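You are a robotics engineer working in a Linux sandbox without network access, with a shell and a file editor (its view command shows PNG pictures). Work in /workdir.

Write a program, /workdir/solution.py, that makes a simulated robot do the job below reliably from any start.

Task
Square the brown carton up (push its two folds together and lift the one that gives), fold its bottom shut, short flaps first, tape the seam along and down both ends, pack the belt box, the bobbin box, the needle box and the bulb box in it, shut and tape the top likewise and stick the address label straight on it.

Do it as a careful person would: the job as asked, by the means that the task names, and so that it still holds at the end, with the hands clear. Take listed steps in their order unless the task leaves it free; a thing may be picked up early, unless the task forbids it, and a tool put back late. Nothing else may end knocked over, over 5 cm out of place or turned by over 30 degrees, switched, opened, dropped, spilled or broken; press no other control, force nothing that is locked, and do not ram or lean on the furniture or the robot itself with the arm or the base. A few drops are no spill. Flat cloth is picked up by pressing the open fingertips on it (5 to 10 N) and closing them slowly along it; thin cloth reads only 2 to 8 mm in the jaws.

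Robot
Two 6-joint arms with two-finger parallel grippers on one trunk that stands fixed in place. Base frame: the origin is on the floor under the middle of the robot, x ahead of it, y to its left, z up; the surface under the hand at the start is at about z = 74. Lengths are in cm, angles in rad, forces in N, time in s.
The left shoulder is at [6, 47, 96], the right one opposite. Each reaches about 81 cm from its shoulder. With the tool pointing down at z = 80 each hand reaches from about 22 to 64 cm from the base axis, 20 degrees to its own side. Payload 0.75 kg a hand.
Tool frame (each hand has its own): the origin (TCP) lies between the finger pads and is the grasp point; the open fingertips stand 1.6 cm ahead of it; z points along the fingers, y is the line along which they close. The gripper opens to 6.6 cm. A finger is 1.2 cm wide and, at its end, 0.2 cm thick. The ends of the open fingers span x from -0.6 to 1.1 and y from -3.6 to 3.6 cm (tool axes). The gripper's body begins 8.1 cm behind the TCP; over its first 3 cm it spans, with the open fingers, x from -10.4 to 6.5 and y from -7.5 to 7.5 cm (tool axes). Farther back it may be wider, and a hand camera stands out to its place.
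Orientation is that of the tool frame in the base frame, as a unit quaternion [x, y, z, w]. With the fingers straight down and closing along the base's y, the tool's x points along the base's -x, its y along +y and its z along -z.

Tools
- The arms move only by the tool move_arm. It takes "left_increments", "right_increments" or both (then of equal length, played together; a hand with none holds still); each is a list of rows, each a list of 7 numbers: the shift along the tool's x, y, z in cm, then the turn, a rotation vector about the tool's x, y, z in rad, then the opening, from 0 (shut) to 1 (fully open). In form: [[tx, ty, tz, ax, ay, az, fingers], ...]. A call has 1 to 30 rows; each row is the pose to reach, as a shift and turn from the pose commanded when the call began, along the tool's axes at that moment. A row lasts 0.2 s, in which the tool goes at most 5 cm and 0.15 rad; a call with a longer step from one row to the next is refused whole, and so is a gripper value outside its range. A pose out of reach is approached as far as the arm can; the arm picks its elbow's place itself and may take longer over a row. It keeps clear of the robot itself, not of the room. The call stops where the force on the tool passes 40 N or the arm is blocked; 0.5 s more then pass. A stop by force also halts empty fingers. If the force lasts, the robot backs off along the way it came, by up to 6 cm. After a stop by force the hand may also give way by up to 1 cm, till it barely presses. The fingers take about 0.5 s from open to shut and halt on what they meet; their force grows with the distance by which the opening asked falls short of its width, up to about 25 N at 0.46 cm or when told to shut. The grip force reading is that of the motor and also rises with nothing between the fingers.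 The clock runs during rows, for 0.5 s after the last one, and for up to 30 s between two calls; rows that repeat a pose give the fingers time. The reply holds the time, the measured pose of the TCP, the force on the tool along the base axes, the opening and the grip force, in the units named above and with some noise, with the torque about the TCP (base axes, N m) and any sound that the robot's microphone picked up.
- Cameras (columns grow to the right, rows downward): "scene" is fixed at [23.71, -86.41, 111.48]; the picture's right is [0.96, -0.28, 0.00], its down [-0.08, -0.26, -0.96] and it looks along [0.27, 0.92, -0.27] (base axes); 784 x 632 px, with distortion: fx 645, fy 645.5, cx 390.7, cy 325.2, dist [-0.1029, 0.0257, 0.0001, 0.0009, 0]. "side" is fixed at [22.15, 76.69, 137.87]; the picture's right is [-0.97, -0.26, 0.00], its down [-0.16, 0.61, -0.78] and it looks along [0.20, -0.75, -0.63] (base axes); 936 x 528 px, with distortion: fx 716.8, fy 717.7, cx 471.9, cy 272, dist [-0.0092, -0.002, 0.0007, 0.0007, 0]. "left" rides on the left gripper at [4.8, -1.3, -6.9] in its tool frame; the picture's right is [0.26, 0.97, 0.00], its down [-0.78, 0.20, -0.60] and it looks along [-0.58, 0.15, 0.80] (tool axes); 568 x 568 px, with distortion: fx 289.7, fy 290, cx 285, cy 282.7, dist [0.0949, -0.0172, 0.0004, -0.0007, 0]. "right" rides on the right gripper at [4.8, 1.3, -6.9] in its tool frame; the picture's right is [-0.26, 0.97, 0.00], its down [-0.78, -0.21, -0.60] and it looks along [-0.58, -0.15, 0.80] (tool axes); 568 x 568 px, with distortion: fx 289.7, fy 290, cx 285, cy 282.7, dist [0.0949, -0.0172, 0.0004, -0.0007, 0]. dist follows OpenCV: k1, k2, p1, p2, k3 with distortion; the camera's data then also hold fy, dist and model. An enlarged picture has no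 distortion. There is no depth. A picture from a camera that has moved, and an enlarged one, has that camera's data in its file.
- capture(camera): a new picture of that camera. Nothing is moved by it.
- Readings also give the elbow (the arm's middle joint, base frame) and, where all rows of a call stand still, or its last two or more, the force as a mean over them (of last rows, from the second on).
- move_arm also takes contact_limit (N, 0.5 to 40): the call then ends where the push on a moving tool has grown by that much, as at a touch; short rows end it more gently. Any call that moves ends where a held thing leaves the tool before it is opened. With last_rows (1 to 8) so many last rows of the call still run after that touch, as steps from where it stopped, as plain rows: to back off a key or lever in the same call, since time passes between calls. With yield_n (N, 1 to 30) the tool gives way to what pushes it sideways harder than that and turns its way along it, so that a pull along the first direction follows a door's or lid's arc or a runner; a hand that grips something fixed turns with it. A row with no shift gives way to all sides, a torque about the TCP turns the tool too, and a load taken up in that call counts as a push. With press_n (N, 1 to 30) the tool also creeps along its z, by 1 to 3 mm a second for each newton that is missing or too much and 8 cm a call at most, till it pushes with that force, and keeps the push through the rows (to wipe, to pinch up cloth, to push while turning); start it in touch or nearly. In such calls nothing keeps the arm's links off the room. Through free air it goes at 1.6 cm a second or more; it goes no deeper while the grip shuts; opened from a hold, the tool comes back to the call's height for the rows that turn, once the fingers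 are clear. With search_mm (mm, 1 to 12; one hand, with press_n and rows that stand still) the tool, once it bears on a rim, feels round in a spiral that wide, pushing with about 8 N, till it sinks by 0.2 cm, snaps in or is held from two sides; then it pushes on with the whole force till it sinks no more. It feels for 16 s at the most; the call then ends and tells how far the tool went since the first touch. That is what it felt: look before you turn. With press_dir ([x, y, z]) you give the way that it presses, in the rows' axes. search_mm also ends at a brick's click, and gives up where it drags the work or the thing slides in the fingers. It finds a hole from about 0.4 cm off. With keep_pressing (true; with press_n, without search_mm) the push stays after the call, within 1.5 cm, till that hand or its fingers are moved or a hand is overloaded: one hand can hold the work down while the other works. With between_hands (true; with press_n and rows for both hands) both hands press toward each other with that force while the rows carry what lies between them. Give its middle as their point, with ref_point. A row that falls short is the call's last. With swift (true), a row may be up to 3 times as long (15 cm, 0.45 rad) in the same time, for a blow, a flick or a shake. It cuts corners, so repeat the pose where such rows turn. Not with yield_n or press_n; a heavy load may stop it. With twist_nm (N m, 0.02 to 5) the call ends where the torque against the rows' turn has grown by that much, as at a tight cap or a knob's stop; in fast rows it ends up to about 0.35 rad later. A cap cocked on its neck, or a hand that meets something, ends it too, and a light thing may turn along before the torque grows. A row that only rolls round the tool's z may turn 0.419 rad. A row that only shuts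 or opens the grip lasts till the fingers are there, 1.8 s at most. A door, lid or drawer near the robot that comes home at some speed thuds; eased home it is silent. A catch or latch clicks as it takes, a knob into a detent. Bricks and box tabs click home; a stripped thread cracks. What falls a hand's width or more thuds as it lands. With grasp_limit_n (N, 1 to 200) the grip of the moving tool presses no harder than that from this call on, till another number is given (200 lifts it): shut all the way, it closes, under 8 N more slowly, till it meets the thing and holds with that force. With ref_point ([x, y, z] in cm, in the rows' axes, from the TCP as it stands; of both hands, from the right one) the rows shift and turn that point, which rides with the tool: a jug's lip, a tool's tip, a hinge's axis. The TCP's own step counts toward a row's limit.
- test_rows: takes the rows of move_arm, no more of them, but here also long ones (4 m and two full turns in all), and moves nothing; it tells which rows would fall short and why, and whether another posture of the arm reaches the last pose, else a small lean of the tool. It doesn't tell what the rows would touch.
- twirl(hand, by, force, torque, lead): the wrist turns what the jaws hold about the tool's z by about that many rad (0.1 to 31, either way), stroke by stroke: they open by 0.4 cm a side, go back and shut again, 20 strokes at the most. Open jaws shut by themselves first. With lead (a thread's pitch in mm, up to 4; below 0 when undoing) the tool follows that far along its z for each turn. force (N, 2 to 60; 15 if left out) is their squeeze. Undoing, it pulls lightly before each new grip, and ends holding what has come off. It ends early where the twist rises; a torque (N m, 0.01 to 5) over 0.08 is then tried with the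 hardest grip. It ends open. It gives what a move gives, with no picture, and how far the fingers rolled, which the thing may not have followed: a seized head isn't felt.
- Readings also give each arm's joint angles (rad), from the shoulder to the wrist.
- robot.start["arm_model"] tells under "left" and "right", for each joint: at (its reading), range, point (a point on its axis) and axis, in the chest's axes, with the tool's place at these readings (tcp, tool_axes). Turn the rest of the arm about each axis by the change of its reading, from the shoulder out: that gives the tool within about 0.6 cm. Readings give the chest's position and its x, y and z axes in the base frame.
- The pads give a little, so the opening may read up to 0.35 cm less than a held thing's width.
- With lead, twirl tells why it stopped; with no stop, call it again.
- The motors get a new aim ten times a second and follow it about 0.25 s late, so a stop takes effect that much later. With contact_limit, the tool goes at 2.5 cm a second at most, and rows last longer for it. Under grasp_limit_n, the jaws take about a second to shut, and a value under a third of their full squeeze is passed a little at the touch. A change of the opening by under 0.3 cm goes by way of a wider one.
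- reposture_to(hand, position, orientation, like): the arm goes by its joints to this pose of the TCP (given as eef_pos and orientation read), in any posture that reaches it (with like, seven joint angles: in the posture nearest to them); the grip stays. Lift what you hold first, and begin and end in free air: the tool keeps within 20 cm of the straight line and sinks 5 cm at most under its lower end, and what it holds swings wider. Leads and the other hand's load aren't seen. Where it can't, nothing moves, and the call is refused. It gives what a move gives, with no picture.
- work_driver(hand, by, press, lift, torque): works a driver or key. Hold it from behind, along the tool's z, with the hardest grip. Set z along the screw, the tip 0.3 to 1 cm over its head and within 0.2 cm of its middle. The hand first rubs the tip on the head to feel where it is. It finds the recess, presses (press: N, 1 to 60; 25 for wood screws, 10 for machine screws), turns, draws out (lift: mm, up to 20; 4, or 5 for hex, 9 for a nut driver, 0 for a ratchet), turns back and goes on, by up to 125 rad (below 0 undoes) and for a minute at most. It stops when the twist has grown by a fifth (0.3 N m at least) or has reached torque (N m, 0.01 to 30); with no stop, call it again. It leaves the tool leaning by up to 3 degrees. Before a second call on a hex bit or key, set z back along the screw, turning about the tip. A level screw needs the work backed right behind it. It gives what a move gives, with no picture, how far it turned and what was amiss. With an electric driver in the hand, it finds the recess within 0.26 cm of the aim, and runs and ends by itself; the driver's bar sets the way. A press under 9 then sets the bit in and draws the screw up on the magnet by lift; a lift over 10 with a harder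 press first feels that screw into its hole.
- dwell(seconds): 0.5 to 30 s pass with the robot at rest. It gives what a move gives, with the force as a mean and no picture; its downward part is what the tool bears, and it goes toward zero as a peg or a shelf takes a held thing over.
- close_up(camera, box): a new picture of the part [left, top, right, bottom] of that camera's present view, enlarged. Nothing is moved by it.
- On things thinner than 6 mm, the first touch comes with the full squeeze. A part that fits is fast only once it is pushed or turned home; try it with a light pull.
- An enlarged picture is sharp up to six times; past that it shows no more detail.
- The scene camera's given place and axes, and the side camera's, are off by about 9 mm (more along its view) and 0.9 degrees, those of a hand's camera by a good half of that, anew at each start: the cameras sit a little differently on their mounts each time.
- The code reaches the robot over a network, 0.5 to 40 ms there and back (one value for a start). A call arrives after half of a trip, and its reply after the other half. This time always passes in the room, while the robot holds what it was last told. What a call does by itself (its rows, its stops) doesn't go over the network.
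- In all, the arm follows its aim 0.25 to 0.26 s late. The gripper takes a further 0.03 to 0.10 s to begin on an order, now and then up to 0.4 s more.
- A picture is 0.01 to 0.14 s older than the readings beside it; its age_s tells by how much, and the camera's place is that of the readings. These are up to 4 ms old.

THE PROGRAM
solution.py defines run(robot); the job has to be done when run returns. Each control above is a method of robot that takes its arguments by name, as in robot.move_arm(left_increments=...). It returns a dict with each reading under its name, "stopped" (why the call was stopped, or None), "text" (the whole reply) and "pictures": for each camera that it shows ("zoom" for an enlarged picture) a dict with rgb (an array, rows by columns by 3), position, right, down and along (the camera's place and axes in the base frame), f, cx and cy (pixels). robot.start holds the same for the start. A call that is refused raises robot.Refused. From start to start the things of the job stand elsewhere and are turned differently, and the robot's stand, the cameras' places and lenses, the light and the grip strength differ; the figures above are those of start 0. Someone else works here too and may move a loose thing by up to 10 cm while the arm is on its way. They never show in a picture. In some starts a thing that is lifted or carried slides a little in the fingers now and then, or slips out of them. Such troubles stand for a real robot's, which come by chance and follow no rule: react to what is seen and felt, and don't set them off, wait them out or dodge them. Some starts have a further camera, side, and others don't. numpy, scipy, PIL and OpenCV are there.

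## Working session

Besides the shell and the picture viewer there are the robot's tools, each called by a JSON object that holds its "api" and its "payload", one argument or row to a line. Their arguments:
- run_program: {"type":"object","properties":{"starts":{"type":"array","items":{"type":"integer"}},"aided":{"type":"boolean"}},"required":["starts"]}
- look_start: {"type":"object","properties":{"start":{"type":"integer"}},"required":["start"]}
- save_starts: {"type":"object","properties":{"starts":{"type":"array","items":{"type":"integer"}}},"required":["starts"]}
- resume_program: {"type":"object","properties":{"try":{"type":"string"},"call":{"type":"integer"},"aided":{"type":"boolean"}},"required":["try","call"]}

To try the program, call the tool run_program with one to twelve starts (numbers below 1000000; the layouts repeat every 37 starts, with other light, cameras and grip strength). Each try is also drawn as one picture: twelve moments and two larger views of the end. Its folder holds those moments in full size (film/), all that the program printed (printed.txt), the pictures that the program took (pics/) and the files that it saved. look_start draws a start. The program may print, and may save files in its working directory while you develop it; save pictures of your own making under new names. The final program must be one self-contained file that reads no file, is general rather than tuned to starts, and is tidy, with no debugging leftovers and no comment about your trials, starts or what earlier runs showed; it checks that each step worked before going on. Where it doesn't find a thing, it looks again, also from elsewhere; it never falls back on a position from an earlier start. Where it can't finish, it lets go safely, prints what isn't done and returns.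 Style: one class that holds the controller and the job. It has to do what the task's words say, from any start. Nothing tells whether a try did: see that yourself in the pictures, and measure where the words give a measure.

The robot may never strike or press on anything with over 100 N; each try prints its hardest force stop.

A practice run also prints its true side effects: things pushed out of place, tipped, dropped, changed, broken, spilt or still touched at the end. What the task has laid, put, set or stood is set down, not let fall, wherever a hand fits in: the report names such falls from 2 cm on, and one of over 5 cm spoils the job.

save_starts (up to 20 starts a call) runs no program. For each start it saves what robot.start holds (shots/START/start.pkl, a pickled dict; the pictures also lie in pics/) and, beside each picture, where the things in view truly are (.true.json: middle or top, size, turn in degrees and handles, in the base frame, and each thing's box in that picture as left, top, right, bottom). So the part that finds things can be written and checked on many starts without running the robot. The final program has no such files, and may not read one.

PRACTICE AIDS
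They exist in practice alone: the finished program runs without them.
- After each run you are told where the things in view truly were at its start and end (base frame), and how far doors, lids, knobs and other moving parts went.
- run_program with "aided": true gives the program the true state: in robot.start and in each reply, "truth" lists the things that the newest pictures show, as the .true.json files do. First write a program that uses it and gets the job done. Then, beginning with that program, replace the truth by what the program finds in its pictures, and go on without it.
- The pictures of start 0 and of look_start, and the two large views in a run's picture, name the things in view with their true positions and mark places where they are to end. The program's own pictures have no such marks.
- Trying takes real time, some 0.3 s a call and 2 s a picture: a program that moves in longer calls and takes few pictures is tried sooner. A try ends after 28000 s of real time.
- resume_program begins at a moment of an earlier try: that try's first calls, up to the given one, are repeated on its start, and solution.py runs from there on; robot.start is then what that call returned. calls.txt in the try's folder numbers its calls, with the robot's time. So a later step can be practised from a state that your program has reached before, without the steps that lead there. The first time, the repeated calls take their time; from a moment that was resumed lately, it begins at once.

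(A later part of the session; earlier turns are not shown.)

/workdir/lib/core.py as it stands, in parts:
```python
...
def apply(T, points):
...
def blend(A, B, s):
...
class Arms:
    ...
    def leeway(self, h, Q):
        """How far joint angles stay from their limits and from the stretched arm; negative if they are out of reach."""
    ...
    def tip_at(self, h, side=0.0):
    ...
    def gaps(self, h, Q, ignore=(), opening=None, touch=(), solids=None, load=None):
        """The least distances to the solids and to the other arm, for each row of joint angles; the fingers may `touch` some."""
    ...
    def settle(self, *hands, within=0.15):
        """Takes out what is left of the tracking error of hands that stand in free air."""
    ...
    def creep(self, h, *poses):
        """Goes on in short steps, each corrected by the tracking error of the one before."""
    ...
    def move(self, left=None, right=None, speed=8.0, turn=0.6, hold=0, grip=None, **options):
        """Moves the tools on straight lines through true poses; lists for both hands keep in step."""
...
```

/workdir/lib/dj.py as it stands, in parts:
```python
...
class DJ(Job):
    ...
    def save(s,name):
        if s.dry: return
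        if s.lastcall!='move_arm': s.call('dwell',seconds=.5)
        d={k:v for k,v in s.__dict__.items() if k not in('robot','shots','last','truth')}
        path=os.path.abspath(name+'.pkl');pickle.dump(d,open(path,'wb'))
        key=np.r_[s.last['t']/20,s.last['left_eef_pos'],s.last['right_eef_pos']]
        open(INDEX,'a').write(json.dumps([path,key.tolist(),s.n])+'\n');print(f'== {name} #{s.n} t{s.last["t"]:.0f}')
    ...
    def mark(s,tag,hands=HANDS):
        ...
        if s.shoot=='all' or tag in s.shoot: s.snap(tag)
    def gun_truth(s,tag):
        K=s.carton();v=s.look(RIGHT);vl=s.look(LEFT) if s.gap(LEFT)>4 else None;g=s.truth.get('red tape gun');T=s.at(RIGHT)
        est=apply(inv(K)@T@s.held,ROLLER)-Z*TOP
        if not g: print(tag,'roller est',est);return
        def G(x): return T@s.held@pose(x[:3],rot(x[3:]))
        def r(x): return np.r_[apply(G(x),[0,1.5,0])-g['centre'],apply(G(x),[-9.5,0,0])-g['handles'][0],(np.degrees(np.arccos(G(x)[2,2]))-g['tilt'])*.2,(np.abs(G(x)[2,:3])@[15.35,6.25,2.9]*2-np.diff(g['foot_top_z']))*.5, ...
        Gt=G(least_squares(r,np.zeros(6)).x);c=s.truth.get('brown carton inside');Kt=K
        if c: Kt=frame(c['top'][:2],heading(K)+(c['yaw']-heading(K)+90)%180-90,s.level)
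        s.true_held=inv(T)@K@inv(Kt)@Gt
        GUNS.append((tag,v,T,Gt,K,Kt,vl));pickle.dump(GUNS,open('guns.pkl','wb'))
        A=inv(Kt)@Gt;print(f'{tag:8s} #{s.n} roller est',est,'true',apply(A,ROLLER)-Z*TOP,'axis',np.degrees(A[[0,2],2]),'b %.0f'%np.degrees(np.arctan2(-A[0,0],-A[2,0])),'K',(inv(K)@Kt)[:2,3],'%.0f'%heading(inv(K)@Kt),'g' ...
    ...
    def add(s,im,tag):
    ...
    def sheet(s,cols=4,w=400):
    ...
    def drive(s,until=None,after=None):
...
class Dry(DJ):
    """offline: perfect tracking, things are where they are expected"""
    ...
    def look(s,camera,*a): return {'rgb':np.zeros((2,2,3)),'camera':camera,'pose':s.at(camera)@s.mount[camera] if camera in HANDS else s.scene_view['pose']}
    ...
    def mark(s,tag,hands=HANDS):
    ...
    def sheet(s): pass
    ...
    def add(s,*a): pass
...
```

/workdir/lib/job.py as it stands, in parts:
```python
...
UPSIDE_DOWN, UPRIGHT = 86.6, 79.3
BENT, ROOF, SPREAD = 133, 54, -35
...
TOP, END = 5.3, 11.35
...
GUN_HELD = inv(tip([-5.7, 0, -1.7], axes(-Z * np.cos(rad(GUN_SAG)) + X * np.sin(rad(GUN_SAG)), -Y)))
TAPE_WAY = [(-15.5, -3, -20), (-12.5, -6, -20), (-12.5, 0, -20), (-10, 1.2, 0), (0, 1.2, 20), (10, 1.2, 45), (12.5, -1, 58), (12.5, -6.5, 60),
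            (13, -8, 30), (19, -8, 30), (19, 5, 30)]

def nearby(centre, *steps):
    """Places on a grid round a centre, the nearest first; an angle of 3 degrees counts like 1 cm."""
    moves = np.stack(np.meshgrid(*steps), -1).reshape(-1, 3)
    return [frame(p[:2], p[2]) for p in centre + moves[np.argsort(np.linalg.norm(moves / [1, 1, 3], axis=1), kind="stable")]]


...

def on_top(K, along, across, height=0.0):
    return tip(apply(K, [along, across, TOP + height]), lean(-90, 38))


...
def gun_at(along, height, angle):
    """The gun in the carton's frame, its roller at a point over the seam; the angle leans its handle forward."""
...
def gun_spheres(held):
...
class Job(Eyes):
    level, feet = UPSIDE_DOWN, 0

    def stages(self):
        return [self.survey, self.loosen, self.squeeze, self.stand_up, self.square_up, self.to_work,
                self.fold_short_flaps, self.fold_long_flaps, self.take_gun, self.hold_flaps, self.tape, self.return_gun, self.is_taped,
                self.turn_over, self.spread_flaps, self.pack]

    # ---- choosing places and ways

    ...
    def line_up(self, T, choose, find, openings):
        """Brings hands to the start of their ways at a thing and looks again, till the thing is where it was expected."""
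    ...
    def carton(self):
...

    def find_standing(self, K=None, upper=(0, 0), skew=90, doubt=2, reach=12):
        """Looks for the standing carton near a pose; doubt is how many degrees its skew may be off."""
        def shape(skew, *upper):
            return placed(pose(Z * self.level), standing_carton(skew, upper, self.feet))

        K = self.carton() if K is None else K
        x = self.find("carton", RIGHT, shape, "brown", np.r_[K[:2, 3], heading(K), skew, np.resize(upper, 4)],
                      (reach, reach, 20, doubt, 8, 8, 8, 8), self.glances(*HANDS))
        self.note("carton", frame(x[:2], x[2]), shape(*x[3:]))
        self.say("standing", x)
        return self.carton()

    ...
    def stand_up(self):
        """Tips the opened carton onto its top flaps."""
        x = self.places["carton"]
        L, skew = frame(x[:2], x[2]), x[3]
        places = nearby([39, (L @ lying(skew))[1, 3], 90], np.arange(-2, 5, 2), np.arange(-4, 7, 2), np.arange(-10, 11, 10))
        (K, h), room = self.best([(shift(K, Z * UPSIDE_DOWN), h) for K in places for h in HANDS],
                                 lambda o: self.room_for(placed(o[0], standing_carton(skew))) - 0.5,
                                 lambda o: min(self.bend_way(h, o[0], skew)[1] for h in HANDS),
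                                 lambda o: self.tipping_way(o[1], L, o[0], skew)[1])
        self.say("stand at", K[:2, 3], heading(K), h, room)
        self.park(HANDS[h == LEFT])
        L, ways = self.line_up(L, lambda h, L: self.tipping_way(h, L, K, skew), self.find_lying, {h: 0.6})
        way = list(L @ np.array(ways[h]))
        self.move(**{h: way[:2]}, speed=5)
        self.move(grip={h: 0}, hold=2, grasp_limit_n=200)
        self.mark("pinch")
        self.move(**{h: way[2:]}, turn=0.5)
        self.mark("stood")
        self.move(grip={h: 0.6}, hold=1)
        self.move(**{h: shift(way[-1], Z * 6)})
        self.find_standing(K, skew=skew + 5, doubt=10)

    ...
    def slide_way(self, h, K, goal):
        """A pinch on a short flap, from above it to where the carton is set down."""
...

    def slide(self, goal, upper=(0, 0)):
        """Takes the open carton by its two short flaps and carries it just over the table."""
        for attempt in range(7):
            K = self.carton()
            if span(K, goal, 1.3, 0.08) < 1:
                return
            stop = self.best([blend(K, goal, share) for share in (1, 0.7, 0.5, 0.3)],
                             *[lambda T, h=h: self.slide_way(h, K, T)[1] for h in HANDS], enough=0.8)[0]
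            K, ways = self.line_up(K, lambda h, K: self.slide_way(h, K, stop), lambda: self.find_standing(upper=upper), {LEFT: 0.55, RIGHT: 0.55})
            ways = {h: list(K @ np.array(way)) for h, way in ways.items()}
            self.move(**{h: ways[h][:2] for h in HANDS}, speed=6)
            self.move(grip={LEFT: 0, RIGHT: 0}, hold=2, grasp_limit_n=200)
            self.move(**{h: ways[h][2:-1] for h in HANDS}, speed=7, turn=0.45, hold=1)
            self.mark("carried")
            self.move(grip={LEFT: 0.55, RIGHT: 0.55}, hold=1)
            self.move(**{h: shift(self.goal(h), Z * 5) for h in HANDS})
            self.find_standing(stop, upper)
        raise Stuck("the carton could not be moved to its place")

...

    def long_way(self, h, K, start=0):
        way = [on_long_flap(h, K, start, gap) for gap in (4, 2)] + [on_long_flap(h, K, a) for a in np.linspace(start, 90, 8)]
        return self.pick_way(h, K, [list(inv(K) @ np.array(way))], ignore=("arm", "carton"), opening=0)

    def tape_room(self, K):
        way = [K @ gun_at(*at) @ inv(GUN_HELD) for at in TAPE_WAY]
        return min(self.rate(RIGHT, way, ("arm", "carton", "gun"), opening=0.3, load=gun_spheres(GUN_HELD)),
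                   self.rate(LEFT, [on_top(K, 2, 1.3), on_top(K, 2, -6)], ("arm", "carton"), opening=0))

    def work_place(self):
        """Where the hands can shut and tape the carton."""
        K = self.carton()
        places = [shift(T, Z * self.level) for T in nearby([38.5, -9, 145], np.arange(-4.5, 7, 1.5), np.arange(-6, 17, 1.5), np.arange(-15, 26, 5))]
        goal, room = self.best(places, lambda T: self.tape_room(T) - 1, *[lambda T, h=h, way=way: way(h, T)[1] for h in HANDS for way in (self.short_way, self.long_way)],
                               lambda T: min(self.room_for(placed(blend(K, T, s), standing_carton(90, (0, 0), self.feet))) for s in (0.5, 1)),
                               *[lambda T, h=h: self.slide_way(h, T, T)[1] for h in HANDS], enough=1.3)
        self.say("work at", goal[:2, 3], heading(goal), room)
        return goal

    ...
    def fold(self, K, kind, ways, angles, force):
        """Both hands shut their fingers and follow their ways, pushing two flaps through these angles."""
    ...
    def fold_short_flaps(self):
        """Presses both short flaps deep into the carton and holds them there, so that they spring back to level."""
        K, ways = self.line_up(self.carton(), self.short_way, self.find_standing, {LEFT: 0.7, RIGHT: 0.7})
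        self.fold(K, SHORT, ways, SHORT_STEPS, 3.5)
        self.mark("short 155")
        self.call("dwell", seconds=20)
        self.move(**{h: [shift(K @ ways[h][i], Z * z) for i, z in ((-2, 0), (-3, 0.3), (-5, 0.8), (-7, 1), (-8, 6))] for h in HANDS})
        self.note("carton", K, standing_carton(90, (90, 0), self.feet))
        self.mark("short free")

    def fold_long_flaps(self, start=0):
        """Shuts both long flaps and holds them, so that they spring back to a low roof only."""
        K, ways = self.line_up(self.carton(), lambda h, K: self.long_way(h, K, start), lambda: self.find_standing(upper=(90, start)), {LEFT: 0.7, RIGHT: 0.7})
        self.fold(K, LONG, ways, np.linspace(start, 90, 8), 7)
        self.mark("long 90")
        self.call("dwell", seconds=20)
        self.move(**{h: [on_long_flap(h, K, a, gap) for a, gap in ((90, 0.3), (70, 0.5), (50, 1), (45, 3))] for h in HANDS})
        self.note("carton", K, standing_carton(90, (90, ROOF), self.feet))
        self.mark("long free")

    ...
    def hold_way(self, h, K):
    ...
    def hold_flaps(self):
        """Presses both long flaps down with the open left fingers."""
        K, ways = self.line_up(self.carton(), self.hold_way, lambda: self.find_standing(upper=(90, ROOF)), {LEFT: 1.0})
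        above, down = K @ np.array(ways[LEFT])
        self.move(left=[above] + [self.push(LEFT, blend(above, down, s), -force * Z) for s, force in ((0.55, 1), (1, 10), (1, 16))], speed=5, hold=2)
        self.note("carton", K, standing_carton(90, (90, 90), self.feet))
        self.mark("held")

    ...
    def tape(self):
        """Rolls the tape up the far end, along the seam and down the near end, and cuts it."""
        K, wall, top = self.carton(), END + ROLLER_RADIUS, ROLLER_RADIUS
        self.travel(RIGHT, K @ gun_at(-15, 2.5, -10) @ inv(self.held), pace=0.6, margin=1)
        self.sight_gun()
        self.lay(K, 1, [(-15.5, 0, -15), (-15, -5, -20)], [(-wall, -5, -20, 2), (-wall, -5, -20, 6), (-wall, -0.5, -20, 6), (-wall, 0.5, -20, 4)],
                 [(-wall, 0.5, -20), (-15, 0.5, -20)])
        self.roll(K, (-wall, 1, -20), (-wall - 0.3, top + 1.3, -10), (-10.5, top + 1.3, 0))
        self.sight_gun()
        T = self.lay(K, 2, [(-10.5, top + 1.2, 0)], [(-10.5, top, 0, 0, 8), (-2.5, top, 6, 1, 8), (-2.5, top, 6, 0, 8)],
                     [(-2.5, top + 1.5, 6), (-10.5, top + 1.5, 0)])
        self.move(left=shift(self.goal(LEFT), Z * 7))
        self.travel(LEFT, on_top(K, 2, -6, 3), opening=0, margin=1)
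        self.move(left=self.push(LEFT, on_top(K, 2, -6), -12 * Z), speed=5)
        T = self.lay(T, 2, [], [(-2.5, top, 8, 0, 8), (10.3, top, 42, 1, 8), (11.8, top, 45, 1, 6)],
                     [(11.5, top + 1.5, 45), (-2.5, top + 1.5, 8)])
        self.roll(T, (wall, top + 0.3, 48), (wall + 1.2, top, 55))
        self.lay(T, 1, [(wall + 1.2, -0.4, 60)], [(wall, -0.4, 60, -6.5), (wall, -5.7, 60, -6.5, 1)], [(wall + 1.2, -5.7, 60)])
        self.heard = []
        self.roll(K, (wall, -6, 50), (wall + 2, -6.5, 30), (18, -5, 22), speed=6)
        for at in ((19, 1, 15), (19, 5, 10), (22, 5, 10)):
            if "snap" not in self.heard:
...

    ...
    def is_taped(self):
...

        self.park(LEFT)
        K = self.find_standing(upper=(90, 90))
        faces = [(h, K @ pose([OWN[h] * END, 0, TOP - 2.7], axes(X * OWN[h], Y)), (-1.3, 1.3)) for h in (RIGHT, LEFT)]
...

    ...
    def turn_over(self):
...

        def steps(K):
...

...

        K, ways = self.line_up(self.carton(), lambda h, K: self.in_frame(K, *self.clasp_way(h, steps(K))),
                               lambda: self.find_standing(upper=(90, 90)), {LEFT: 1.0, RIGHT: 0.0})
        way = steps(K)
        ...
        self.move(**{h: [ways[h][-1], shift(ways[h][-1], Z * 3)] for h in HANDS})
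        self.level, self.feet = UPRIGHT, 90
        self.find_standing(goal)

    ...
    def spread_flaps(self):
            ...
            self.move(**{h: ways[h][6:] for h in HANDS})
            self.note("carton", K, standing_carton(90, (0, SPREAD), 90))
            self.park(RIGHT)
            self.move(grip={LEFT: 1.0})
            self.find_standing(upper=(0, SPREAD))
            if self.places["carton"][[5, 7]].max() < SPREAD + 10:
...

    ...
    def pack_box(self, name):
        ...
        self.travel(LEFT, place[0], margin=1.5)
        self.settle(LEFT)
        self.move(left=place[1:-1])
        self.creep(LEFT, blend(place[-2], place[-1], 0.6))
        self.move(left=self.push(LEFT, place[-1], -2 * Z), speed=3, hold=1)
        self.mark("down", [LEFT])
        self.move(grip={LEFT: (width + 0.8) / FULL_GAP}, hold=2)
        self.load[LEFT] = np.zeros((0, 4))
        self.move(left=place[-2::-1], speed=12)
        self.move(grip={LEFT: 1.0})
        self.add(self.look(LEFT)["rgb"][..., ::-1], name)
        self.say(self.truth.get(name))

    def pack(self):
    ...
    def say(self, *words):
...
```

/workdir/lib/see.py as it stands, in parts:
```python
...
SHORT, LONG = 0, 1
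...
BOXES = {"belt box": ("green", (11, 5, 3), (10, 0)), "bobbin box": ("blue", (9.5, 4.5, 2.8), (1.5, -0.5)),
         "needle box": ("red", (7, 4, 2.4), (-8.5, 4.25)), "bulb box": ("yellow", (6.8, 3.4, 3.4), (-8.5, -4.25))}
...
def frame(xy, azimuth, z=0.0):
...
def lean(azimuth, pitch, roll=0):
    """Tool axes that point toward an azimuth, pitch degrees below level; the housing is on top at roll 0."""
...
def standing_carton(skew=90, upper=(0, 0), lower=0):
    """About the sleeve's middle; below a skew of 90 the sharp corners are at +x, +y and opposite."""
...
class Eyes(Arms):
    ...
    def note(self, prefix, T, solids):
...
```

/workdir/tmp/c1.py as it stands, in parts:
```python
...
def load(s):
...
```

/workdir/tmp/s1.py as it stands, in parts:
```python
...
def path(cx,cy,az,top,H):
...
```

{"api": "resume_program", "payload": {
  "try": "083_start3",
  "call": 303,
  "aided": true
}}

```text
start 3: the program ran to its end; ended at 699 s after 123 calls; force stops 0; side effects: none; picture: runs/084_start3/film.png
truly, at the start (base frame, cm): brown carton middle [49.9, 3.3, 74.2], turned -92.0 degrees; belt box middle [59.5, 30.8, 75.9], turned -90.0 degrees; brown carton inside top [45.4, 3.5, 81.8], turned -92.0 degrees; bobbin box middle [51.0, 30.7, 75.8], turned -95.0 degrees; needle box middle [41.2, 35.8, 75.6], turned -4.0 degrees; bulb box middle [40.8, 27.3, 76.1], turned 1.0 degrees; address label middle [71.2, -20.6, 81.5], turned -88.0 degrees; brown carton back bottom flap middle [40.6, -11.4, 75.1], turned to 0.0 degrees (shut 90.0, open 0.0); brown carton right bottom flap middle [40.9, -14.9, 74.4], turned to -0.0 degrees (shut 90.0, open 0.0); brown carton front bottom flap middle [41.0, 3.6, 74.2], turned to 0.0 degrees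 (shut 90.0, open 0.0); brown carton back wall middle [49.5, -11.6, 75.1], turned to 178.0 degrees (shut 90.0, open 0.0); brown carton left bottom flap middle [41.5, 7.1, 74.8], turned to 0.0 degrees (shut 90.0, open 0.0); brown carton right wall middle [49.4, -15.2, 74.4], turned to 2.0 degrees (shut 90.0, open 0.0); brown carton left wall middle [50.0, 6.8, 74.8], turned to 2.0 degrees (shut 90.0, open 0.0); brown carton back top flap middle [58.3, -11.9, 75.1], turned to 0.0 degrees (shut 90.0, open 0.0); brown carton right top flap middle [57.8, -15.4, 74.4], turned to -0.0 degrees (shut 90.0, open 0.0)
truly, at the end (base frame, cm): brown carton middle [37.3, -8.9, 79.2], turned -176.0 degrees; belt box middle [40.7, -0.3, 76.4], turned 96.0 degrees; brown carton inside top [36.8, -1.3, 74.8], turned -176.0 degrees; bobbin box middle [33.2, -2.2, 76.1], turned 94.0 degrees; needle box middle [38.6, -1.5, 78.7], turned -87.0 degrees; bulb box middle [34.0, -2.3, 79.1], turned -85.0 degrees; address label middle [71.2, -20.6, 81.5], turned -88.0 degrees; brown carton right top flap middle [25.4, -2.0, 87.7], turned to -0.5 degrees (shut 90.0, open 0.0); brown carton front top flap middle [37.4, -11.1, 87.4], turned to -35.7 degrees (shut 90.0, open 0.0); brown carton back top flap middle [35.9, 8.6, 87.4], turned to -35.4 degrees (shut 90.0, open 0.0); brown carton left top flap middle [47.9, -0.5, 87.7], turned to -1.2 degrees (shut 90.0, open 0.0); brown carton right wall middle [25.5, -2.0, 79.2], turned to 88.9 degrees (shut 90.0, open 0.0); brown carton back wall middle [36.0, 6.4, 79.2], turned to 91.1 degrees (shut 90.0, open 0.0); brown carton left wall middle [47.8, -0.5, 79.2], turned to 88.9 degrees (shut 90.0, open 0.0); brown carton right bottom flap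 middle [29.3, -1.7, 74.6], turned to 90.0 degrees (shut 90.0, open 0.0); brown carton front bottom flap middle [37.0, -5.1, 74.2], turned to 90.3 degrees (shut 90.0, open 0.0)
truly, parts that move: brown carton back bottom flap turns from 90 (shut) to 0 (open) degrees: 0 at the start, 0 to 90.6 on the way, 90.3 at the end; brown carton right bottom flap turns from 90 (shut) to 0 (open) degrees: -0 at the start, -0 to 96 on the way, 90 at the end; brown carton front bottom flap turns from 90 (shut) to 0 (open) degrees: 0 at the start, 0 to 90.6 on the way, 90.3 at the end; brown carton back wall turns from 90 (shut) to 0 (open) degrees: 178 at the start, 91.1 to 178 on the way, 91.1 at the end; brown carton left bottom flap turns from 90 (shut) to 0 (open) degrees: 0 at the start, 0 to 94.9 on the way, 90 at the end; brown carton right wall turns from 90 (shut) to 0 (open) degrees: 2 at the start, 2 to 88.9 on the way, 88.9 at the end; brown carton left wall turns from 90 (shut) to 0 (open) degrees: 2 at the start, 2 to 88.9 on the way, 88.9 at the end; brown carton back top flap turns from 90 (shut) to 0 (open) degrees: 0 at the start, -68.5 to 2.4 on the way, -35.4 at the end
.] g 0.0
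   T clasped [35.4, -14.0, 86.7]y-36.0t90 bbf:91 fbf:90 lbf:93 rbf:96 rw:89
turned #316 l: tip [35.2  6.3 80.6] err [ 0.7  1.6 -0.2] F [-5. 13.  6.] g 6.6 r: tip [36.5 -9.6 80. ] err [ 1.  -1.  -0.4] F [ -7. -10.   4.] g 0.0
   T turned [37.4, -9.0, 79.6]y-174.0t91 bbf:90 fbf:90 lbf:92 rbf:94 rw:89
   standing [  35.6   -1.9 -174.9   89.2    0.     0.    -0.4    0.1]
== turn_over #322 t550
   standing [  35.2   -1.6 -179.5   90.4    0.     1.6   -4.     0.6]
spread #331 l: tip [35.3 10.8 87.3] err [ 0.2 -0.4  0.9] F [ 1. -4.  7.] g 0.0 r: tip [ 35.5 -13.9  87. ] err [0.2 0.6 0.6] F [0. 3. 8.] g 0.0
   T spread [36.6, -9.0, 79.2]y-177.0t90 bbf:90 btf:-68 fbf:90 ftf:-69 rbf:93 rw:89
   standing [  35.1   -1.6 -177.6   90.8    1.6  -35.    -1.7  -36.4]
== spread_flaps #339 t571
   belt box room 0.57 [59.3 30.2 88.3]
gripped #348 l: tip [59.  31.7 75.6] err [-0.4 -0.1 -0.4] F [-11.   4.   3.] g 4.87
down #356 l: tip [38.4 -2.6 76. ] err [0.3 0.1 0.2] F [ 0. -1.  4.] g 4.87
   T down [36.6, -9.0, 79.2]y-177.0t90 bbf:90 btf:-36 fbf:90 ftf:-36 lbf:91 rbf:92 rw:89
   {'name': 'belt box', 'centre': [38.7, -0.4, 76.2], 'size': [11.0, 5.0, 3.0], 'yaw': 94.0, 'tilt': 8, 'foot_top_z': [74.4, 78.0]}
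   bobbin box room 0.88 [50.7 30.1 83.6]
gripped #371 l: tip [50.5 31.8 75.5] err [-0.4  0.1 -0.3] F [-6.  3.  4.] g 4.46
down #379 l: tip [32.1 -4.3 75.8] err [-0.1 -0.1  0.2] F [-5.  7.  6.] g 4.46
   T down [36.6, -8.9, 79.2]y-177.0t90 bbf:90 btf:-36 fbf:90 ftf:-36 lbf:90 rbf:90 rw:89
   {'name': 'bobbin box', 'centre': [32.8, -2.2, 76.1], 'size': [9.5, 4.5, 2.8], 'yaw': 94.0, 'tilt': 0, 'foot_top_z': [74.7, 77.5]}
   needle box room 0.9 [41.  35.2 -5.1]
gripped #392 l: tip [41.8 35.3 75.4] err [ 0.   0.1 -0. ] F [-3.  1.  6.] g 3.94
down #398 l: tip [37.6 -2.6 78.4] err [0.4 0.1 0.2] F [-2.  3.  5.] g 3.94
   T down [37.1, -8.9, 79.2]y-176.0t90 bbf:90 btf:-36 fbf:90 ftf:-36 lbf:90 rbf:90 rw:89
   {'name': 'needle box', 'centre': [38.0, -1.4, 78.7], 'size': [7.0, 4.0, 2.4], 'yaw': -86.0, 'tilt': 8, 'foot_top_z': [77.2, 80.2]}
   bulb box room 0.9 [40.6 26.7 -0.2]
gripped #412 l: tip [40.6 26.7 76.2] err [ 0.   0.  -0.2] F [ 0. -0.  5.] g 3.3
down #420 l: tip [33.2 -2.7 79.2] err [ 0.1 -0.1  0.2] F [ 3. -5.  6.] g 3.28
   T down [37.2, -8.9, 79.2]y-176.0t90 bbf:90 btf:-36 fbf:90 ftf:-36 lbf:90 rbf:90 rw:89
   {'name': 'bulb box', 'centre': [34.0, -2.3, 79.1], 'size': [6.8, 3.4, 3.4], 'yaw': -85.0, 'tilt': 9, 'foot_top_z': [77.2, 81.1]}
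== pack #426 t699
real 169s
```

View /workdir/tmp/m.png

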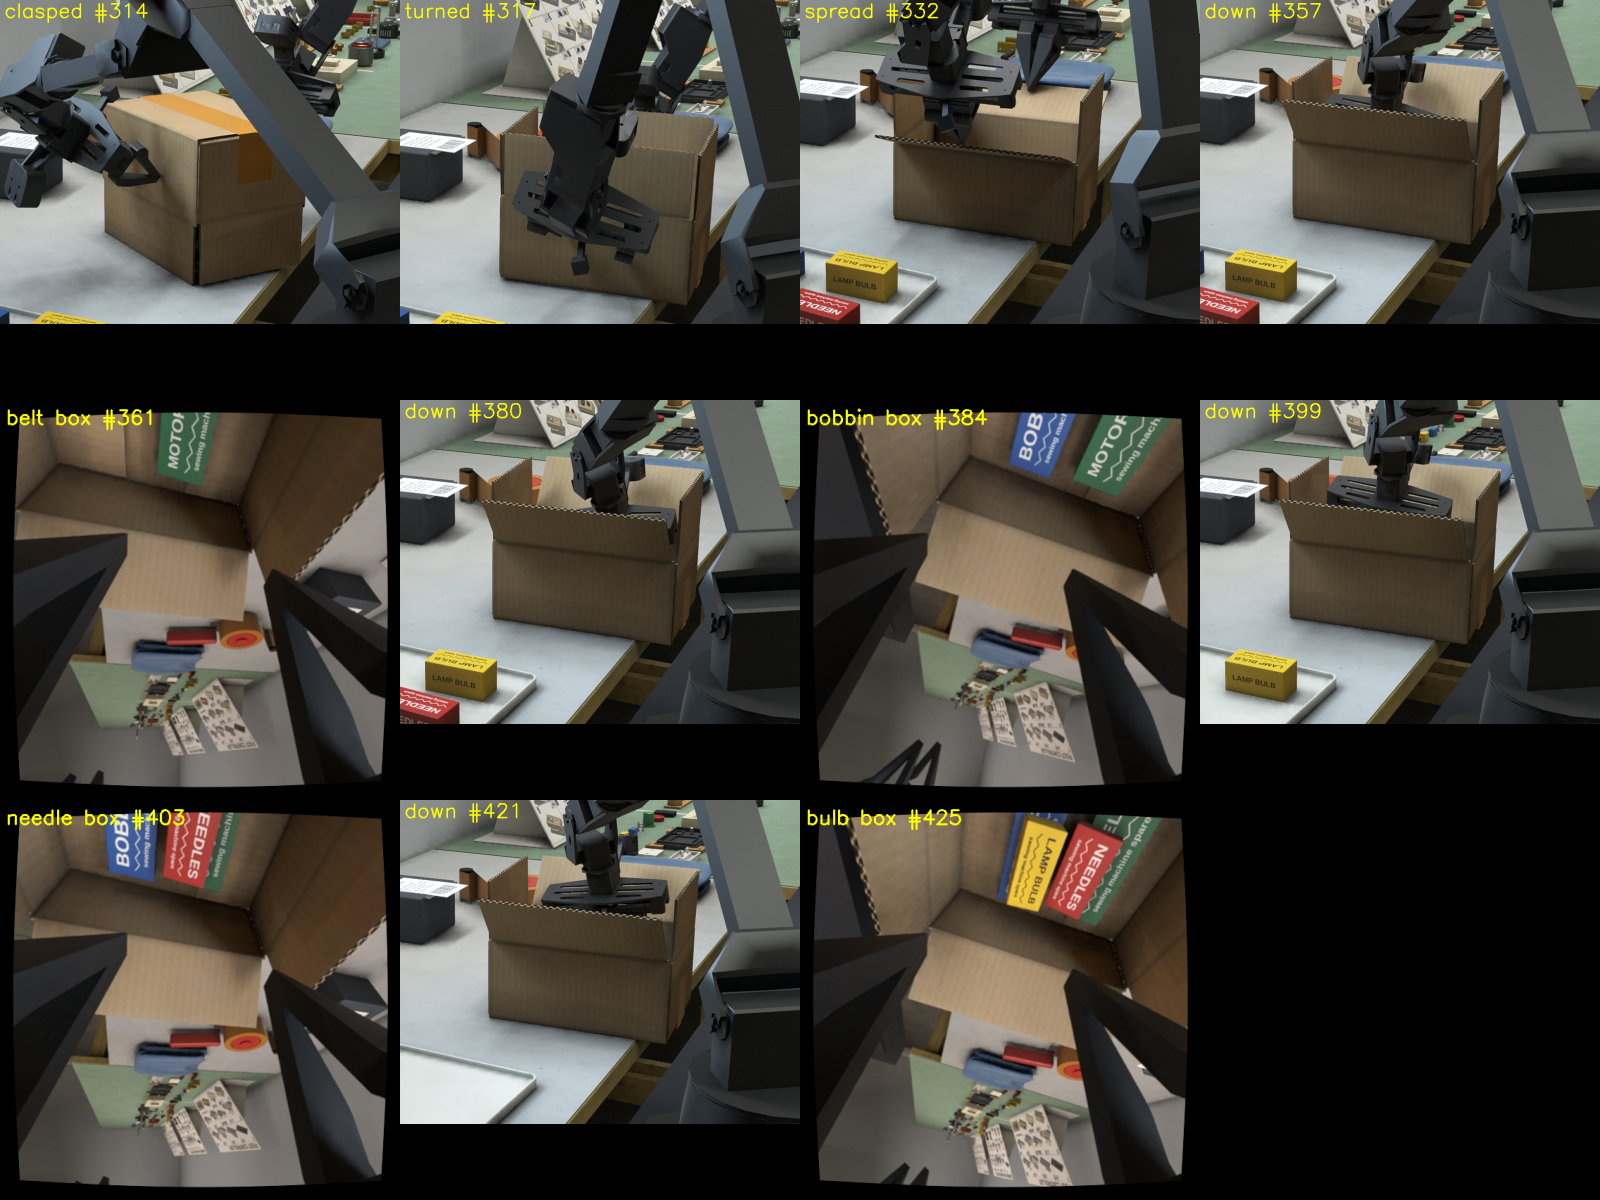

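```bash
cd /workdir
python - <<'E'
s=open('lib/job.py').read()
s=s.replace("level, feet = UPSIDE_DOWN, 0","level, feet, upper = UPSIDE_DOWN, 0, (0, 0)")
s=s.replace('''    def find_standing(self, K=None, upper=(0, 0), skew=90, doubt=2, reach=12):''','''    def expect_flaps(self, short, long):
        self.upper = short, long
        self.note("carton", self.carton(), standing_carton(90, self.upper, self.feet))

    def find_standing(self, K=None, skew=90, doubt=2, reach=12):''')
s=s.replace("np.resize(upper, 4)]","np.resize(self.upper, 4)]")
s=s.replace("def slide(self, goal, upper=(0, 0)):","def slide(self, goal):")
s=s.replace("lambda: self.find_standing(upper=upper)","self.find_standing").replace("self.find_standing(stop, upper)","self.find_standing(stop)")
s=s.replace("standing_carton(90, (0, 0), self.feet))) for s in (0.5, 1)),","standing_carton(90, self.upper, self.feet))) for s in (0.5, 1)),")
s=s.replace('self.note("carton", K, standing_carton(90, (90, 0), self.feet))','self.expect_flaps(90, self.upper[LONG])')
s=s.replace("def fold_long_flaps(self, start=0):","def fold_long_flaps(self):")
s=s.replace("K, ways = self.line_up(self.carton(), lambda h, K: self.long_way(h, K, start), lambda: self.find_standing(upper=(90, start)), {LEFT: 0.7, RIGHT: 0.7})\n        self.fold(K, LONG, ways, np.linspace(start, 90, 8), 7)",
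 "K, ways = self.line_up(self.carton(), self.long_way, self.find_standing, {LEFT: 0.7, RIGHT: 0.7})\n        self.fold(K, LONG, ways, np.linspace(self.upper[LONG], 90, 8), 7)")
s=s.replace("def long_way(self, h, K, start=0):\n","def long_way(self, h, K):\n        start = self.upper[LONG]\n")
s=s.replace('self.note("carton", K, standing_carton(90, (90, ROOF), self.feet))','self.expect_flaps(90, ROOF)')
s=s.replace("lambda: self.find_standing(upper=(90, ROOF))","self.find_standing")
s=s.replace('self.note("carton", K, standing_carton(90, (90, 90), self.feet))','self.expect_flaps(90, 90)')
s=s.replace("K = self.find_standing(upper=(90, 90))","K = self.find_standing()")
s=s.replace('''steps(K))),
                               lambda: self.find_standing(upper=(90, 90)), {LEFT''','''steps(K))), self.find_standing, {LEFT''')
s=s.replace("self.level, self.feet = UPRIGHT, 90","self.level, self.feet, self.upper = UPRIGHT, 90, (0, 0)")
s=s.replace('self.note("carton", K, standing_carton(90, (0, SPREAD), 90))','self.expect_flaps(0, SPREAD)').replace("self.find_standing(upper=(0, SPREAD))","self.find_standing()")
s=s.replace("self.turn_over, self.spread_flaps, self.pack]","self.turn_over, self.spread_flaps, self.pack, self.to_work,\n                self.fold_short_flaps, self.fold_long_flaps, self.take_gun, self.hold_flaps, self.tape, self.return_gun, self.is_taped]")
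s=s.replace("for way in (self.short_way, self.long_way)],","for way in (self.short_way, self.long_way)], lambda T: self.hold_way(LEFT, T)[1],")
s=s.replace('''        self.settle(LEFT)
        self.move(left=place[1:-1])
        self.creep(LEFT, blend(place[-2], place[-1], 0.6))
''','''        self.settle(LEFT)
        self.boxes("over")
        self.move(left=place[1:-1])
        self.boxes("near")
        self.creep(LEFT, blend(place[-2], place[-1], 0.6))
        self.boxes("nearer")
''').replace('''        self.mark("down", [LEFT])
        self.move(grip={LEFT: (width + 0.8) / FULL_GAP}, hold=2)
''','''        self.boxes("down")
        self.move(grip={LEFT: (width + 0.8) / FULL_GAP}, hold=2)
        self.boxes("open")
''').replace('''        self.add(self.look(LEFT)["rgb"][..., ::-1], name)
        self.say(self.truth.get(name))
''','''        self.boxes("up")
''')
open('lib/job.py','w').write(s)
s=open('lib/dj.py').read()
s=s.replace("    def gun_truth(s,tag):",'''    def boxes(s,tag):
        if not getattr(s,'watch',0) or s.dry: return
        s.truth={};s.look(LEFT);c=s.truth.get('brown carton inside')
        print(tag,s.n,'tip',s.tip_at(LEFT),c and c['top'][:2],*[f"{n[:3]}{t['centre']}t{t['tilt']}" for n in BOXES for t in [s.truth.get(n)] if t and t['centre'][1]<12])
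    def gun_truth(s,tag):''')
s=s.replace("path=os.path.abspath(name+'.pkl')","name+='2'*(s.stage>16);path=os.path.abspath(name+'.pkl')")
open('lib/dj.py','w').write(s)
E
grep -n "upper=" lib/job.py
cat > solution.py <<'E'
import sys; sys.path.insert(0,'/workdir/lib')
from dj import *
def run(robot):
    c=DJ(robot);c.upper=(0,SPREAD);c.watch=1;c.guns=0;c.loud=False;c.shoot=('carried','short 155','short free','long 90','long free','held','cut');c.drive('is_taped');c.sheet()
E
python - <<'E'
import sys; sys.path.insert(0,'/workdir/lib')
from dj import *
c=Dry('/workdir/runs/084_start3/pack.pkl');c.upper=(0,SPREAD);c.loud=True;c.drive()
E
```

```text
   work at [43. -9.] 140.0 -0.1
   standing [  35.1   -1.6 -177.6   90.     0.   -35.     0.   -35. ]
   standing [ 43.  -9. 140.  90.   0. -35.   0. -35.]
   standing [ 43.  -9. 140.  90.   0. -35.   0. -35.]
   standing [ 43.  -9. 140.  90.  90. -35.  90. -35.]
   tight gun grip {'r:gun handle': -1.1}
   standing [ 43.  -9. 140.  90.  90.  54.  90.  54.]
   tight stroke {'l:arm': -0.9, 'r:arm': -0.9}
   tight cut {'l:arm': 0.3, 'r:arm': 0.3}
real 5s
```

```bash
cd /workdir; cat > tmp/h5.py <<'E'
import sys; sys.path.insert(0,'/workdir/lib')
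from dj import *
c=Dry('runs/084_start3/pack.pkl');c.upper=(0,SPREAD)
W=[(-15, 2.5, -10),(-15, -5, -20), (-12.5, 0.5, -20), (-10, 1.2, 0), (0, 1.2, 14), (11.8, 1.2, 45), (13.7, -.4, 60), (12.5, -6.5, 60),(14.5,-6.5,30),(18,-5,22),(19,1,15)]
def why(h,way,ig,**o):
    Q=c.ik(h,way);L=c.leeway(h,Q)
    if L.min()<0: return 'reach@%d'%L.argmin()
    g=c.gaps(h,Q,ig,**o);g['lim']=8*L
    return ' '.join(f'{k[:6]}@{v.argmin()}:{v.min():.1f}' for k,v in g.items() if v.min()<2)
for x,y,a in((38.5,-9,145),(41,-9,145),(41,-6,145),(43,-9,140),(41,-9,135),(40,-6,135),(39,-6,125),(42,-3,150)):
    K=frame((x,y),a,UPRIGHT);print(x,y,a,'tape',why(RIGHT,[K@gun_at(*at)@inv(GUN_HELD) for at in W],('arm','carton','gun'),opening=.3,load=gun_spheres(GUN_HELD)),'| pin',why(LEFT,[on_top(K,2,-6)],('arm','carton')),
      '|',[round(float(w(h,K)[1]),1) for h in HANDS for w in(c.short_way,c.long_way,c.hold_way)][:5],[round(float(c.slide_way(h,K,K)[1]),1) for h in HANDS])
E
python tmp/h5.py
```

```text
38.5 -9 145 tape platfo@7:0.9 | pin  | [1.5, 1.5, 1.5, 1.5, 1.5] [1.5, 1.5]
41 -9 145 tape feeder@1:1.0 | pin  | [1.5, 1.5, 1.5, 1.5, 1.5] [1.5, 1.5]
41 -6 145 tape feeder@1:1.0 lim@7:1.8 | pin  | [1.5, 1.5, 1.5, 1.5, 1.5] [1.5, 1.5]
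43 -9 140 tape feeder@1:0.6 lim@7:1.7 | pin  | [1.3, 1.5, 1.5, 1.5, 1.5] [1.5, 1.5]
41 -9 135 tape reach@6 | pin  | [1.5, 1.5, 1.5, 1.5, 1.5] [1.5, 1.5]
40 -6 135 tape reach@6 | pin  | [1.5, 1.5, 1.5, 1.5, 1.5] [1.5, 1.5]
39 -6 125 tape reach@5 | pin  | [1.5, 1.5, 1.5, 1.5, 1.5] [1.5, 1.5]
42 -3 150 tape reach@0 | pin  | [1.5, 1.5, 1.5, -99.0, 1.5] [1.5, 1.5]
```

```bash
cd /workdir; cat >> tmp/h5.py <<'E'
K=frame((39,-9),145,UPRIGHT);c.load[RIGHT]=gun_spheres(GUN_HELD);c.opening={LEFT:0,RIGHT:.3}
W=[(-2.5,1.2,8),(0,1.2,14),(3,1.2,22),(6,1.2,30),(11.8, 1.2, 45), (13.7, -.4, 56), (12.5, -6.5, 56),(14.5,-6.5,30),(18,-5,22),(19,1,15)]
for t,l,az in((2,-6,-90),(0,-6,-90),(-2,-6,-90),(2,-6.5,-100),(0,-6.3,-100),(4,-6.3,-110)):
    c.aim[LEFT]=c.ik(LEFT,tip(apply(K,[t,l,TOP]),lean(az,38)));print(t,l,az,c.leeway(LEFT,c.aim[LEFT]).round(2),c.aim[LEFT][2].round(2),c.gaps(RIGHT,c.ik(RIGHT,[K@gun_at(*at)@inv(GUN_HELD) for at in W]))['arm'])
E
python tmp/h5.py | tail -6
```

```text
2 -6 -90 0.44 1.51 [ 3.2  1.8  0.2 -0.8  1.8  3.2  2.4  0.1  1.   2.2]
0 -6 -90 0.38 1.4 [ 2.   1.3 -0.6 -0.2  2.6  4.6  3.7  1.3  2.4  3.1]
-2 -6 -90 0.32 1.28 [ 1.4  0.6 -0.8  0.9  3.7  6.1  5.1  2.7  4.   4.4]
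2 -6.5 -100 0.37 1.38 [3.6 2.3 1.1 0.2 3.4 4.7 4.  2.  2.7 3.8]
0 -6.3 -100 0.31 1.26 [2.3 1.6 0.2 0.5 4.2 6.  5.2 2.8 3.8 4.7]
4 -6.3 -110 0.35 1.34 [4.9 3.1 1.7 0.5 4.  4.7 4.2 2.8 3.2 4.2]
```

```bash
cd /workdir; python - <<'E'
s=open('lib/job.py').read()
s=s.replace('''def on_top(K, along, across, height=0.0):
    return tip(apply(K, [along, across, TOP + height]), lean(-90, 38))''','''def beside_seam(K, height=0.0):
    return K @ tip([3, -6.3, TOP + height], lean(104, 38))''')
s=s.replace("[on_top(K, 2, 1.3), on_top(K, 2, -6)]","[beside_seam(K, 3), beside_seam(K)]").replace("on_top(K, 2, -6, 3)","beside_seam(K, 3)").replace("on_top(K, 2, -6)","beside_seam(K)")
a=s.index("TAPE_WAY = ");b=s.index("\n\n\ndef nearby")
s=s[:a]+'''TAPE_WAY = [(-15, 2.5, -10), (-15, -5, -20), (-12.5, 0.5, -20), (-10, 1.2, 0), (0, 1.2, 14), (11.8, 1.2, 45), (13.7, -0.4, 57), (12.5, -6, 57),
            (14.5, -6.5, 30), (18, -5, 22), (19, 1, 15)]'''+s[b:]
s=s.replace("[(wall + 1.2, -0.4, 60)], [(wall, -0.4, 60, -6.5), (wall, -5.7, 60, -6.5, 1)], [(wall + 1.2, -5.7, 60)]","[(wall + 1.2, -0.4, 57)], [(wall, -0.4, 57, -6.5), (wall, -5.5, 57, -6.5, 1)], [(wall + 1.2, -5.5, 57)]")
s=s.replace("lambda T: self.tape_room(T) - 1,","self.tape_room,")
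open('lib/job.py','w').write(s)
E
python - <<'E'
import sys; sys.path.insert(0,'/workdir/lib')
from dj import *
c=Dry('/workdir/runs/084_start3/pack.pkl');c.upper=(0,SPREAD);c.loud=True;c.drive()
E
```

```text
   work at [38.5 -9. ] 145.0 1.3
   standing [  35.1   -1.6 -177.6   90.     0.   -35.     0.   -35. ]
   standing [ 38.5  -9.  145.   90.    0.  -35.    0.  -35. ]
   standing [ 38.5  -9.  145.   90.    0.  -35.    0.  -35. ]
   standing [ 38.5  -9.  145.   90.   90.  -35.   90.  -35. ]
   tight gun grip {'r:gun handle': -1.1}
   standing [ 38.5  -9.  145.   90.   90.   54.   90.   54. ]
real 1s
```

{"api": "resume_program", "payload": {
  "try": "084_start3",
  "call": 339,
  "aided": true
}}

```text
start 3: the program ran to its end; ended at 913 s after 218 calls; force stops 0; side effects: none; picture: runs/085_start3/film.png
truly, at the start (base frame, cm): brown carton middle [49.9, 3.3, 74.2], turned -92.0 degrees; belt box middle [59.5, 30.8, 75.9], turned -90.0 degrees; brown carton inside top [45.4, 3.5, 81.8], turned -92.0 degrees; bobbin box middle [51.0, 30.7, 75.8], turned -95.0 degrees; needle box middle [41.2, 35.8, 75.6], turned -4.0 degrees; bulb box middle [40.8, 27.3, 76.1], turned 1.0 degrees; address label middle [71.2, -20.6, 81.5], turned -88.0 degrees; brown carton back bottom flap middle [40.6, -11.4, 75.1], turned to 0.0 degrees (shut 90.0, open 0.0); brown carton right bottom flap middle [40.9, -14.9, 74.4], turned to -0.0 degrees (shut 90.0, open 0.0); brown carton front bottom flap middle [41.0, 3.6, 74.2], turned to 0.0 degrees (shut 90.0, open 0.0); brown carton back wall middle [49.5, -11.6, 75.1], turned to 178.0 degrees (shut 90.0, open 0.0); brown carton left bottom flap middle [41.5, 7.1, 74.8], turned to 0.0 degrees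 (shut 90.0, open 0.0); brown carton right wall middle [49.4, -15.2, 74.4], turned to 2.0 degrees (shut 90.0, open 0.0); brown carton left wall middle [50.0, 6.8, 74.8], turned to 2.0 degrees (shut 90.0, open 0.0); brown carton back top flap middle [58.3, -11.9, 75.1], turned to 0.0 degrees (shut 90.0, open 0.0); brown carton right top flap middle [57.8, -15.4, 74.4], turned to -0.0 degrees (shut 90.0, open 0.0)
truly, at the end (base frame, cm): brown carton middle [36.0, -14.2, 79.2], turned 148.0 degrees; belt box middle [44.5, -9.8, 76.2], turned 59.0 degrees; bobbin box middle [36.7, -7.1, 76.0], turned 58.0 degrees; needle box middle [40.1, -8.4, 76.4], turned -122.0 degrees; bulb box middle [37.3, -7.7, 79.1], turned -121.0 degrees; address label middle [71.2, -20.6, 81.5], turned -88.0 degrees; brown carton right top flap middle [33.7, -3.7, 83.6], turned to 94.2 degrees (shut 90.0, open 0.0); brown carton back top flap middle [41.9, -4.3, 84.3], turned to 90.5 degrees (shut 90.0, open 0.0); red tape gun middle [60.2, -39.2, 76.9], turned 14.0 degrees; brown carton right wall middle [30.5, -1.7, 79.2], turned to 88.8 degrees (shut 90.0, open 0.0); brown carton front top flap middle [38.0, -11.0, 84.3], turned to 90.4 degrees (shut 90.0, open 0.0); brown carton left wall middle [49.5, -13.5, 79.2], turned to 88.8 degrees (shut 90.0, open 0.0); brown carton left top flap middle [46.2, -11.6, 83.8], turned to 91.7 degrees (shut 90.0, open 0.0); brown carton back wall middle [43.9, -1.1, 79.2], turned to 91.2 degrees (shut 90.0, open 0.0); brown carton right bottom flap middle [33.7, -3.7, 74.5], turned to 89.7 degrees (shut 90.0, open 0.0); brown carton left bottom flap middle [46.2, -11.6, 74.5], turned to 89.7 degrees (shut 90.0, open 0.0)
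truly, parts that move: brown carton back bottom flap turns from 90 (shut) to 0 (open) degrees: 0 at the start, 0 to 90.6 on the way, 90 at the end; brown carton right bottom flap turns from 90 (shut) to 0 (open) degrees: -0 at the start, -0 to 95.9 on the way, 89.7 at the end; brown carton front bottom flap turns from 90 (shut) to 0 (open) degrees: 0 at the start, 0 to 90.5 on the way, 90 at the end; brown carton back wall turns from 90 (shut) to 0 (open) degrees: 178 at the start, 91.1 to 178 on the way, 91.2 at the end; brown carton left bottom flap turns from 90 (shut) to 0 (open) degrees: 0 at the start, 0 to 93.5 on the way, 89.7 at the end; brown carton right wall turns from 90 (shut) to 0 (open) degrees: 2 at the start, 2 to 88.9 on the way, 88.8 at the end; brown carton left wall turns from 90 (shut) to 0 (open) degrees: 2 at the start, 2 to 88.9 on the way, 88.8 at the end; brown carton back top flap turns from 90 (shut) to 0 (open) degrees: 0 at the start, -68.5 to 90.5 on the way, 90.5 at the end
76.1]t8 nee[37.4, -1.6, 78.6]t9
   bulb box room 0.9 [40.5 26.7 -0. ]
over 433 tip [33.2 -2.7 95.3] [36.3, -1.0] bel[39.6, -0.1, 76.2]t9 bob[33.0, -2.4, 76.1]t8 nee[37.4, -1.6, 78.6]t9 bul[33.9, -2.5, 95.2]t7
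near 435 tip [33.6 -2.6 82.5] [36.3, -1.0] bel[39.6, -0.1, 76.2]t9 bob[33.0, -2.4, 76.1]t8 nee[37.4, -1.6, 78.6]t9 bul[34.2, -2.4, 82.4]t7
nearer 437 tip [33.2 -2.8 80.7] [36.3, -1.0] bel[39.9, -0.2, 76.3]t9 bob[33.0, -2.4, 76.1]t8 nee[36.9, -1.7, 78.6]t44 bul[33.8, -2.6, 80.6]t7
down 439 tip [33.1 -2.8 79.2] [36.3, -1.0] bel[40.7, -0.2, 76.2]t0 bob[33.0, -2.4, 76.1]t7 nee[37.3, -1.7, 78.3]t57 bul[33.8, -2.6, 79.1]t7
open 441 tip [33.1 -2.7 79.2] [36.3, -1.0] bel[41.1, -0.1, 76.2]t0 bob[33.0, -2.4, 76.1]t8 nee[36.7, -1.6, 76.4]t90 bul[33.8, -2.6, 79.1]t8
up 444 tip [33.2 -2.8 95.1] [36.3, -1.0] bel[41.1, -0.1, 76.2]t0 bob[33.0, -2.4, 76.1]t8 nee[36.7, -1.6, 76.4]t90 bul[33.8, -2.6, 79.1]t8
== pack #445 t700
   work at [38.5 -9. ] 145.0 1.3
   standing [  35.3   -1.7 -176.    90.6   -4.1  -38.5   -0.8  -38.4]
   T carried [35.7, -14.5, 79.2]y147.0t90 btf:-36 ftf:-36 lbf:90 rbf:90 rw:89
   standing [ 38.9  -8.6 147.2  90.3   0.3 -35.    1.3 -39.5]
== to_work2 #463 t718
   standing [ 38.9  -8.3 145.6  92.2  -1.3 -35.   -0.6 -39.8]
   T short 155 [35.9, -14.4, 79.2]y148.0t90 bbf:90 fbf:90 lbf:90 ltf:144 rbf:90 rtf:153 rw:89
   T short free [36.2, -14.5, 79.2]y149.0t90 btf:-35 ftf:-36 lbf:90 ltf:87 rbf:90 rtf:94 rw:89
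== fold_short_flaps2 #478 t752
   standing [ 39.3  -8.3 147.4  90.5  90.  -35.2  90.  -36.6]
   T long 90 [36.2, -14.5, 79.2]y149.0t90 bbf:90 btf:90 fbf:90 ftf:90 ltf:92 rbf:90 rtf:94 rw:89
   T long free [36.2, -14.5, 79.2]y149.0t90 bbf:90 btf:53 fbf:90 ftf:53 ltf:88 rbf:90 rtf:94 rw:89
== fold_long_flaps2 #491 t789
== take_gun2 #500 t808
   standing [ 39.3  -8.4 147.1  90.5  90.   55.7  90.   54.1]
   T held [36.2, -14.5, 79.2]y149.0t90 bbf:90 btf:90 fbf:90 ftf:90 ltf:92 rbf:90 rtf:94 rw:89
== hold_flaps2 #509 t818
   gun [-0.5  0.  -0.4  3.1 10.5  0. ] [[223, 255], [11, 13]]
   ! 516 ['heard: rip, snap, rip']
   gun [-0.2  0.  -0.   0.3  9.8 -0.5] [[99, 131], [4, 12]]
   ! 521 ['heard: rip, rip, rip']
   ! 525 ['heard: rip, rip, rip']
   ! 526 ['heard: rip, rip']
   ! 531 ['heard: rip']
   ! 534 ['heard: snap']
   T cut [36.0, -14.2, 79.2]y148.0t90 bbf:90 btf:90 fbf:90 ftf:90 ltf:92 rbf:90 rtf:94 rw:89
== tape2 #536 t877
== return_gun2 #546 t901
   standing [ 39.1  -8.5 148.3  90.3  90.   87.2  90.   90. ]
== is_taped2 #557 t913
real 427s
```

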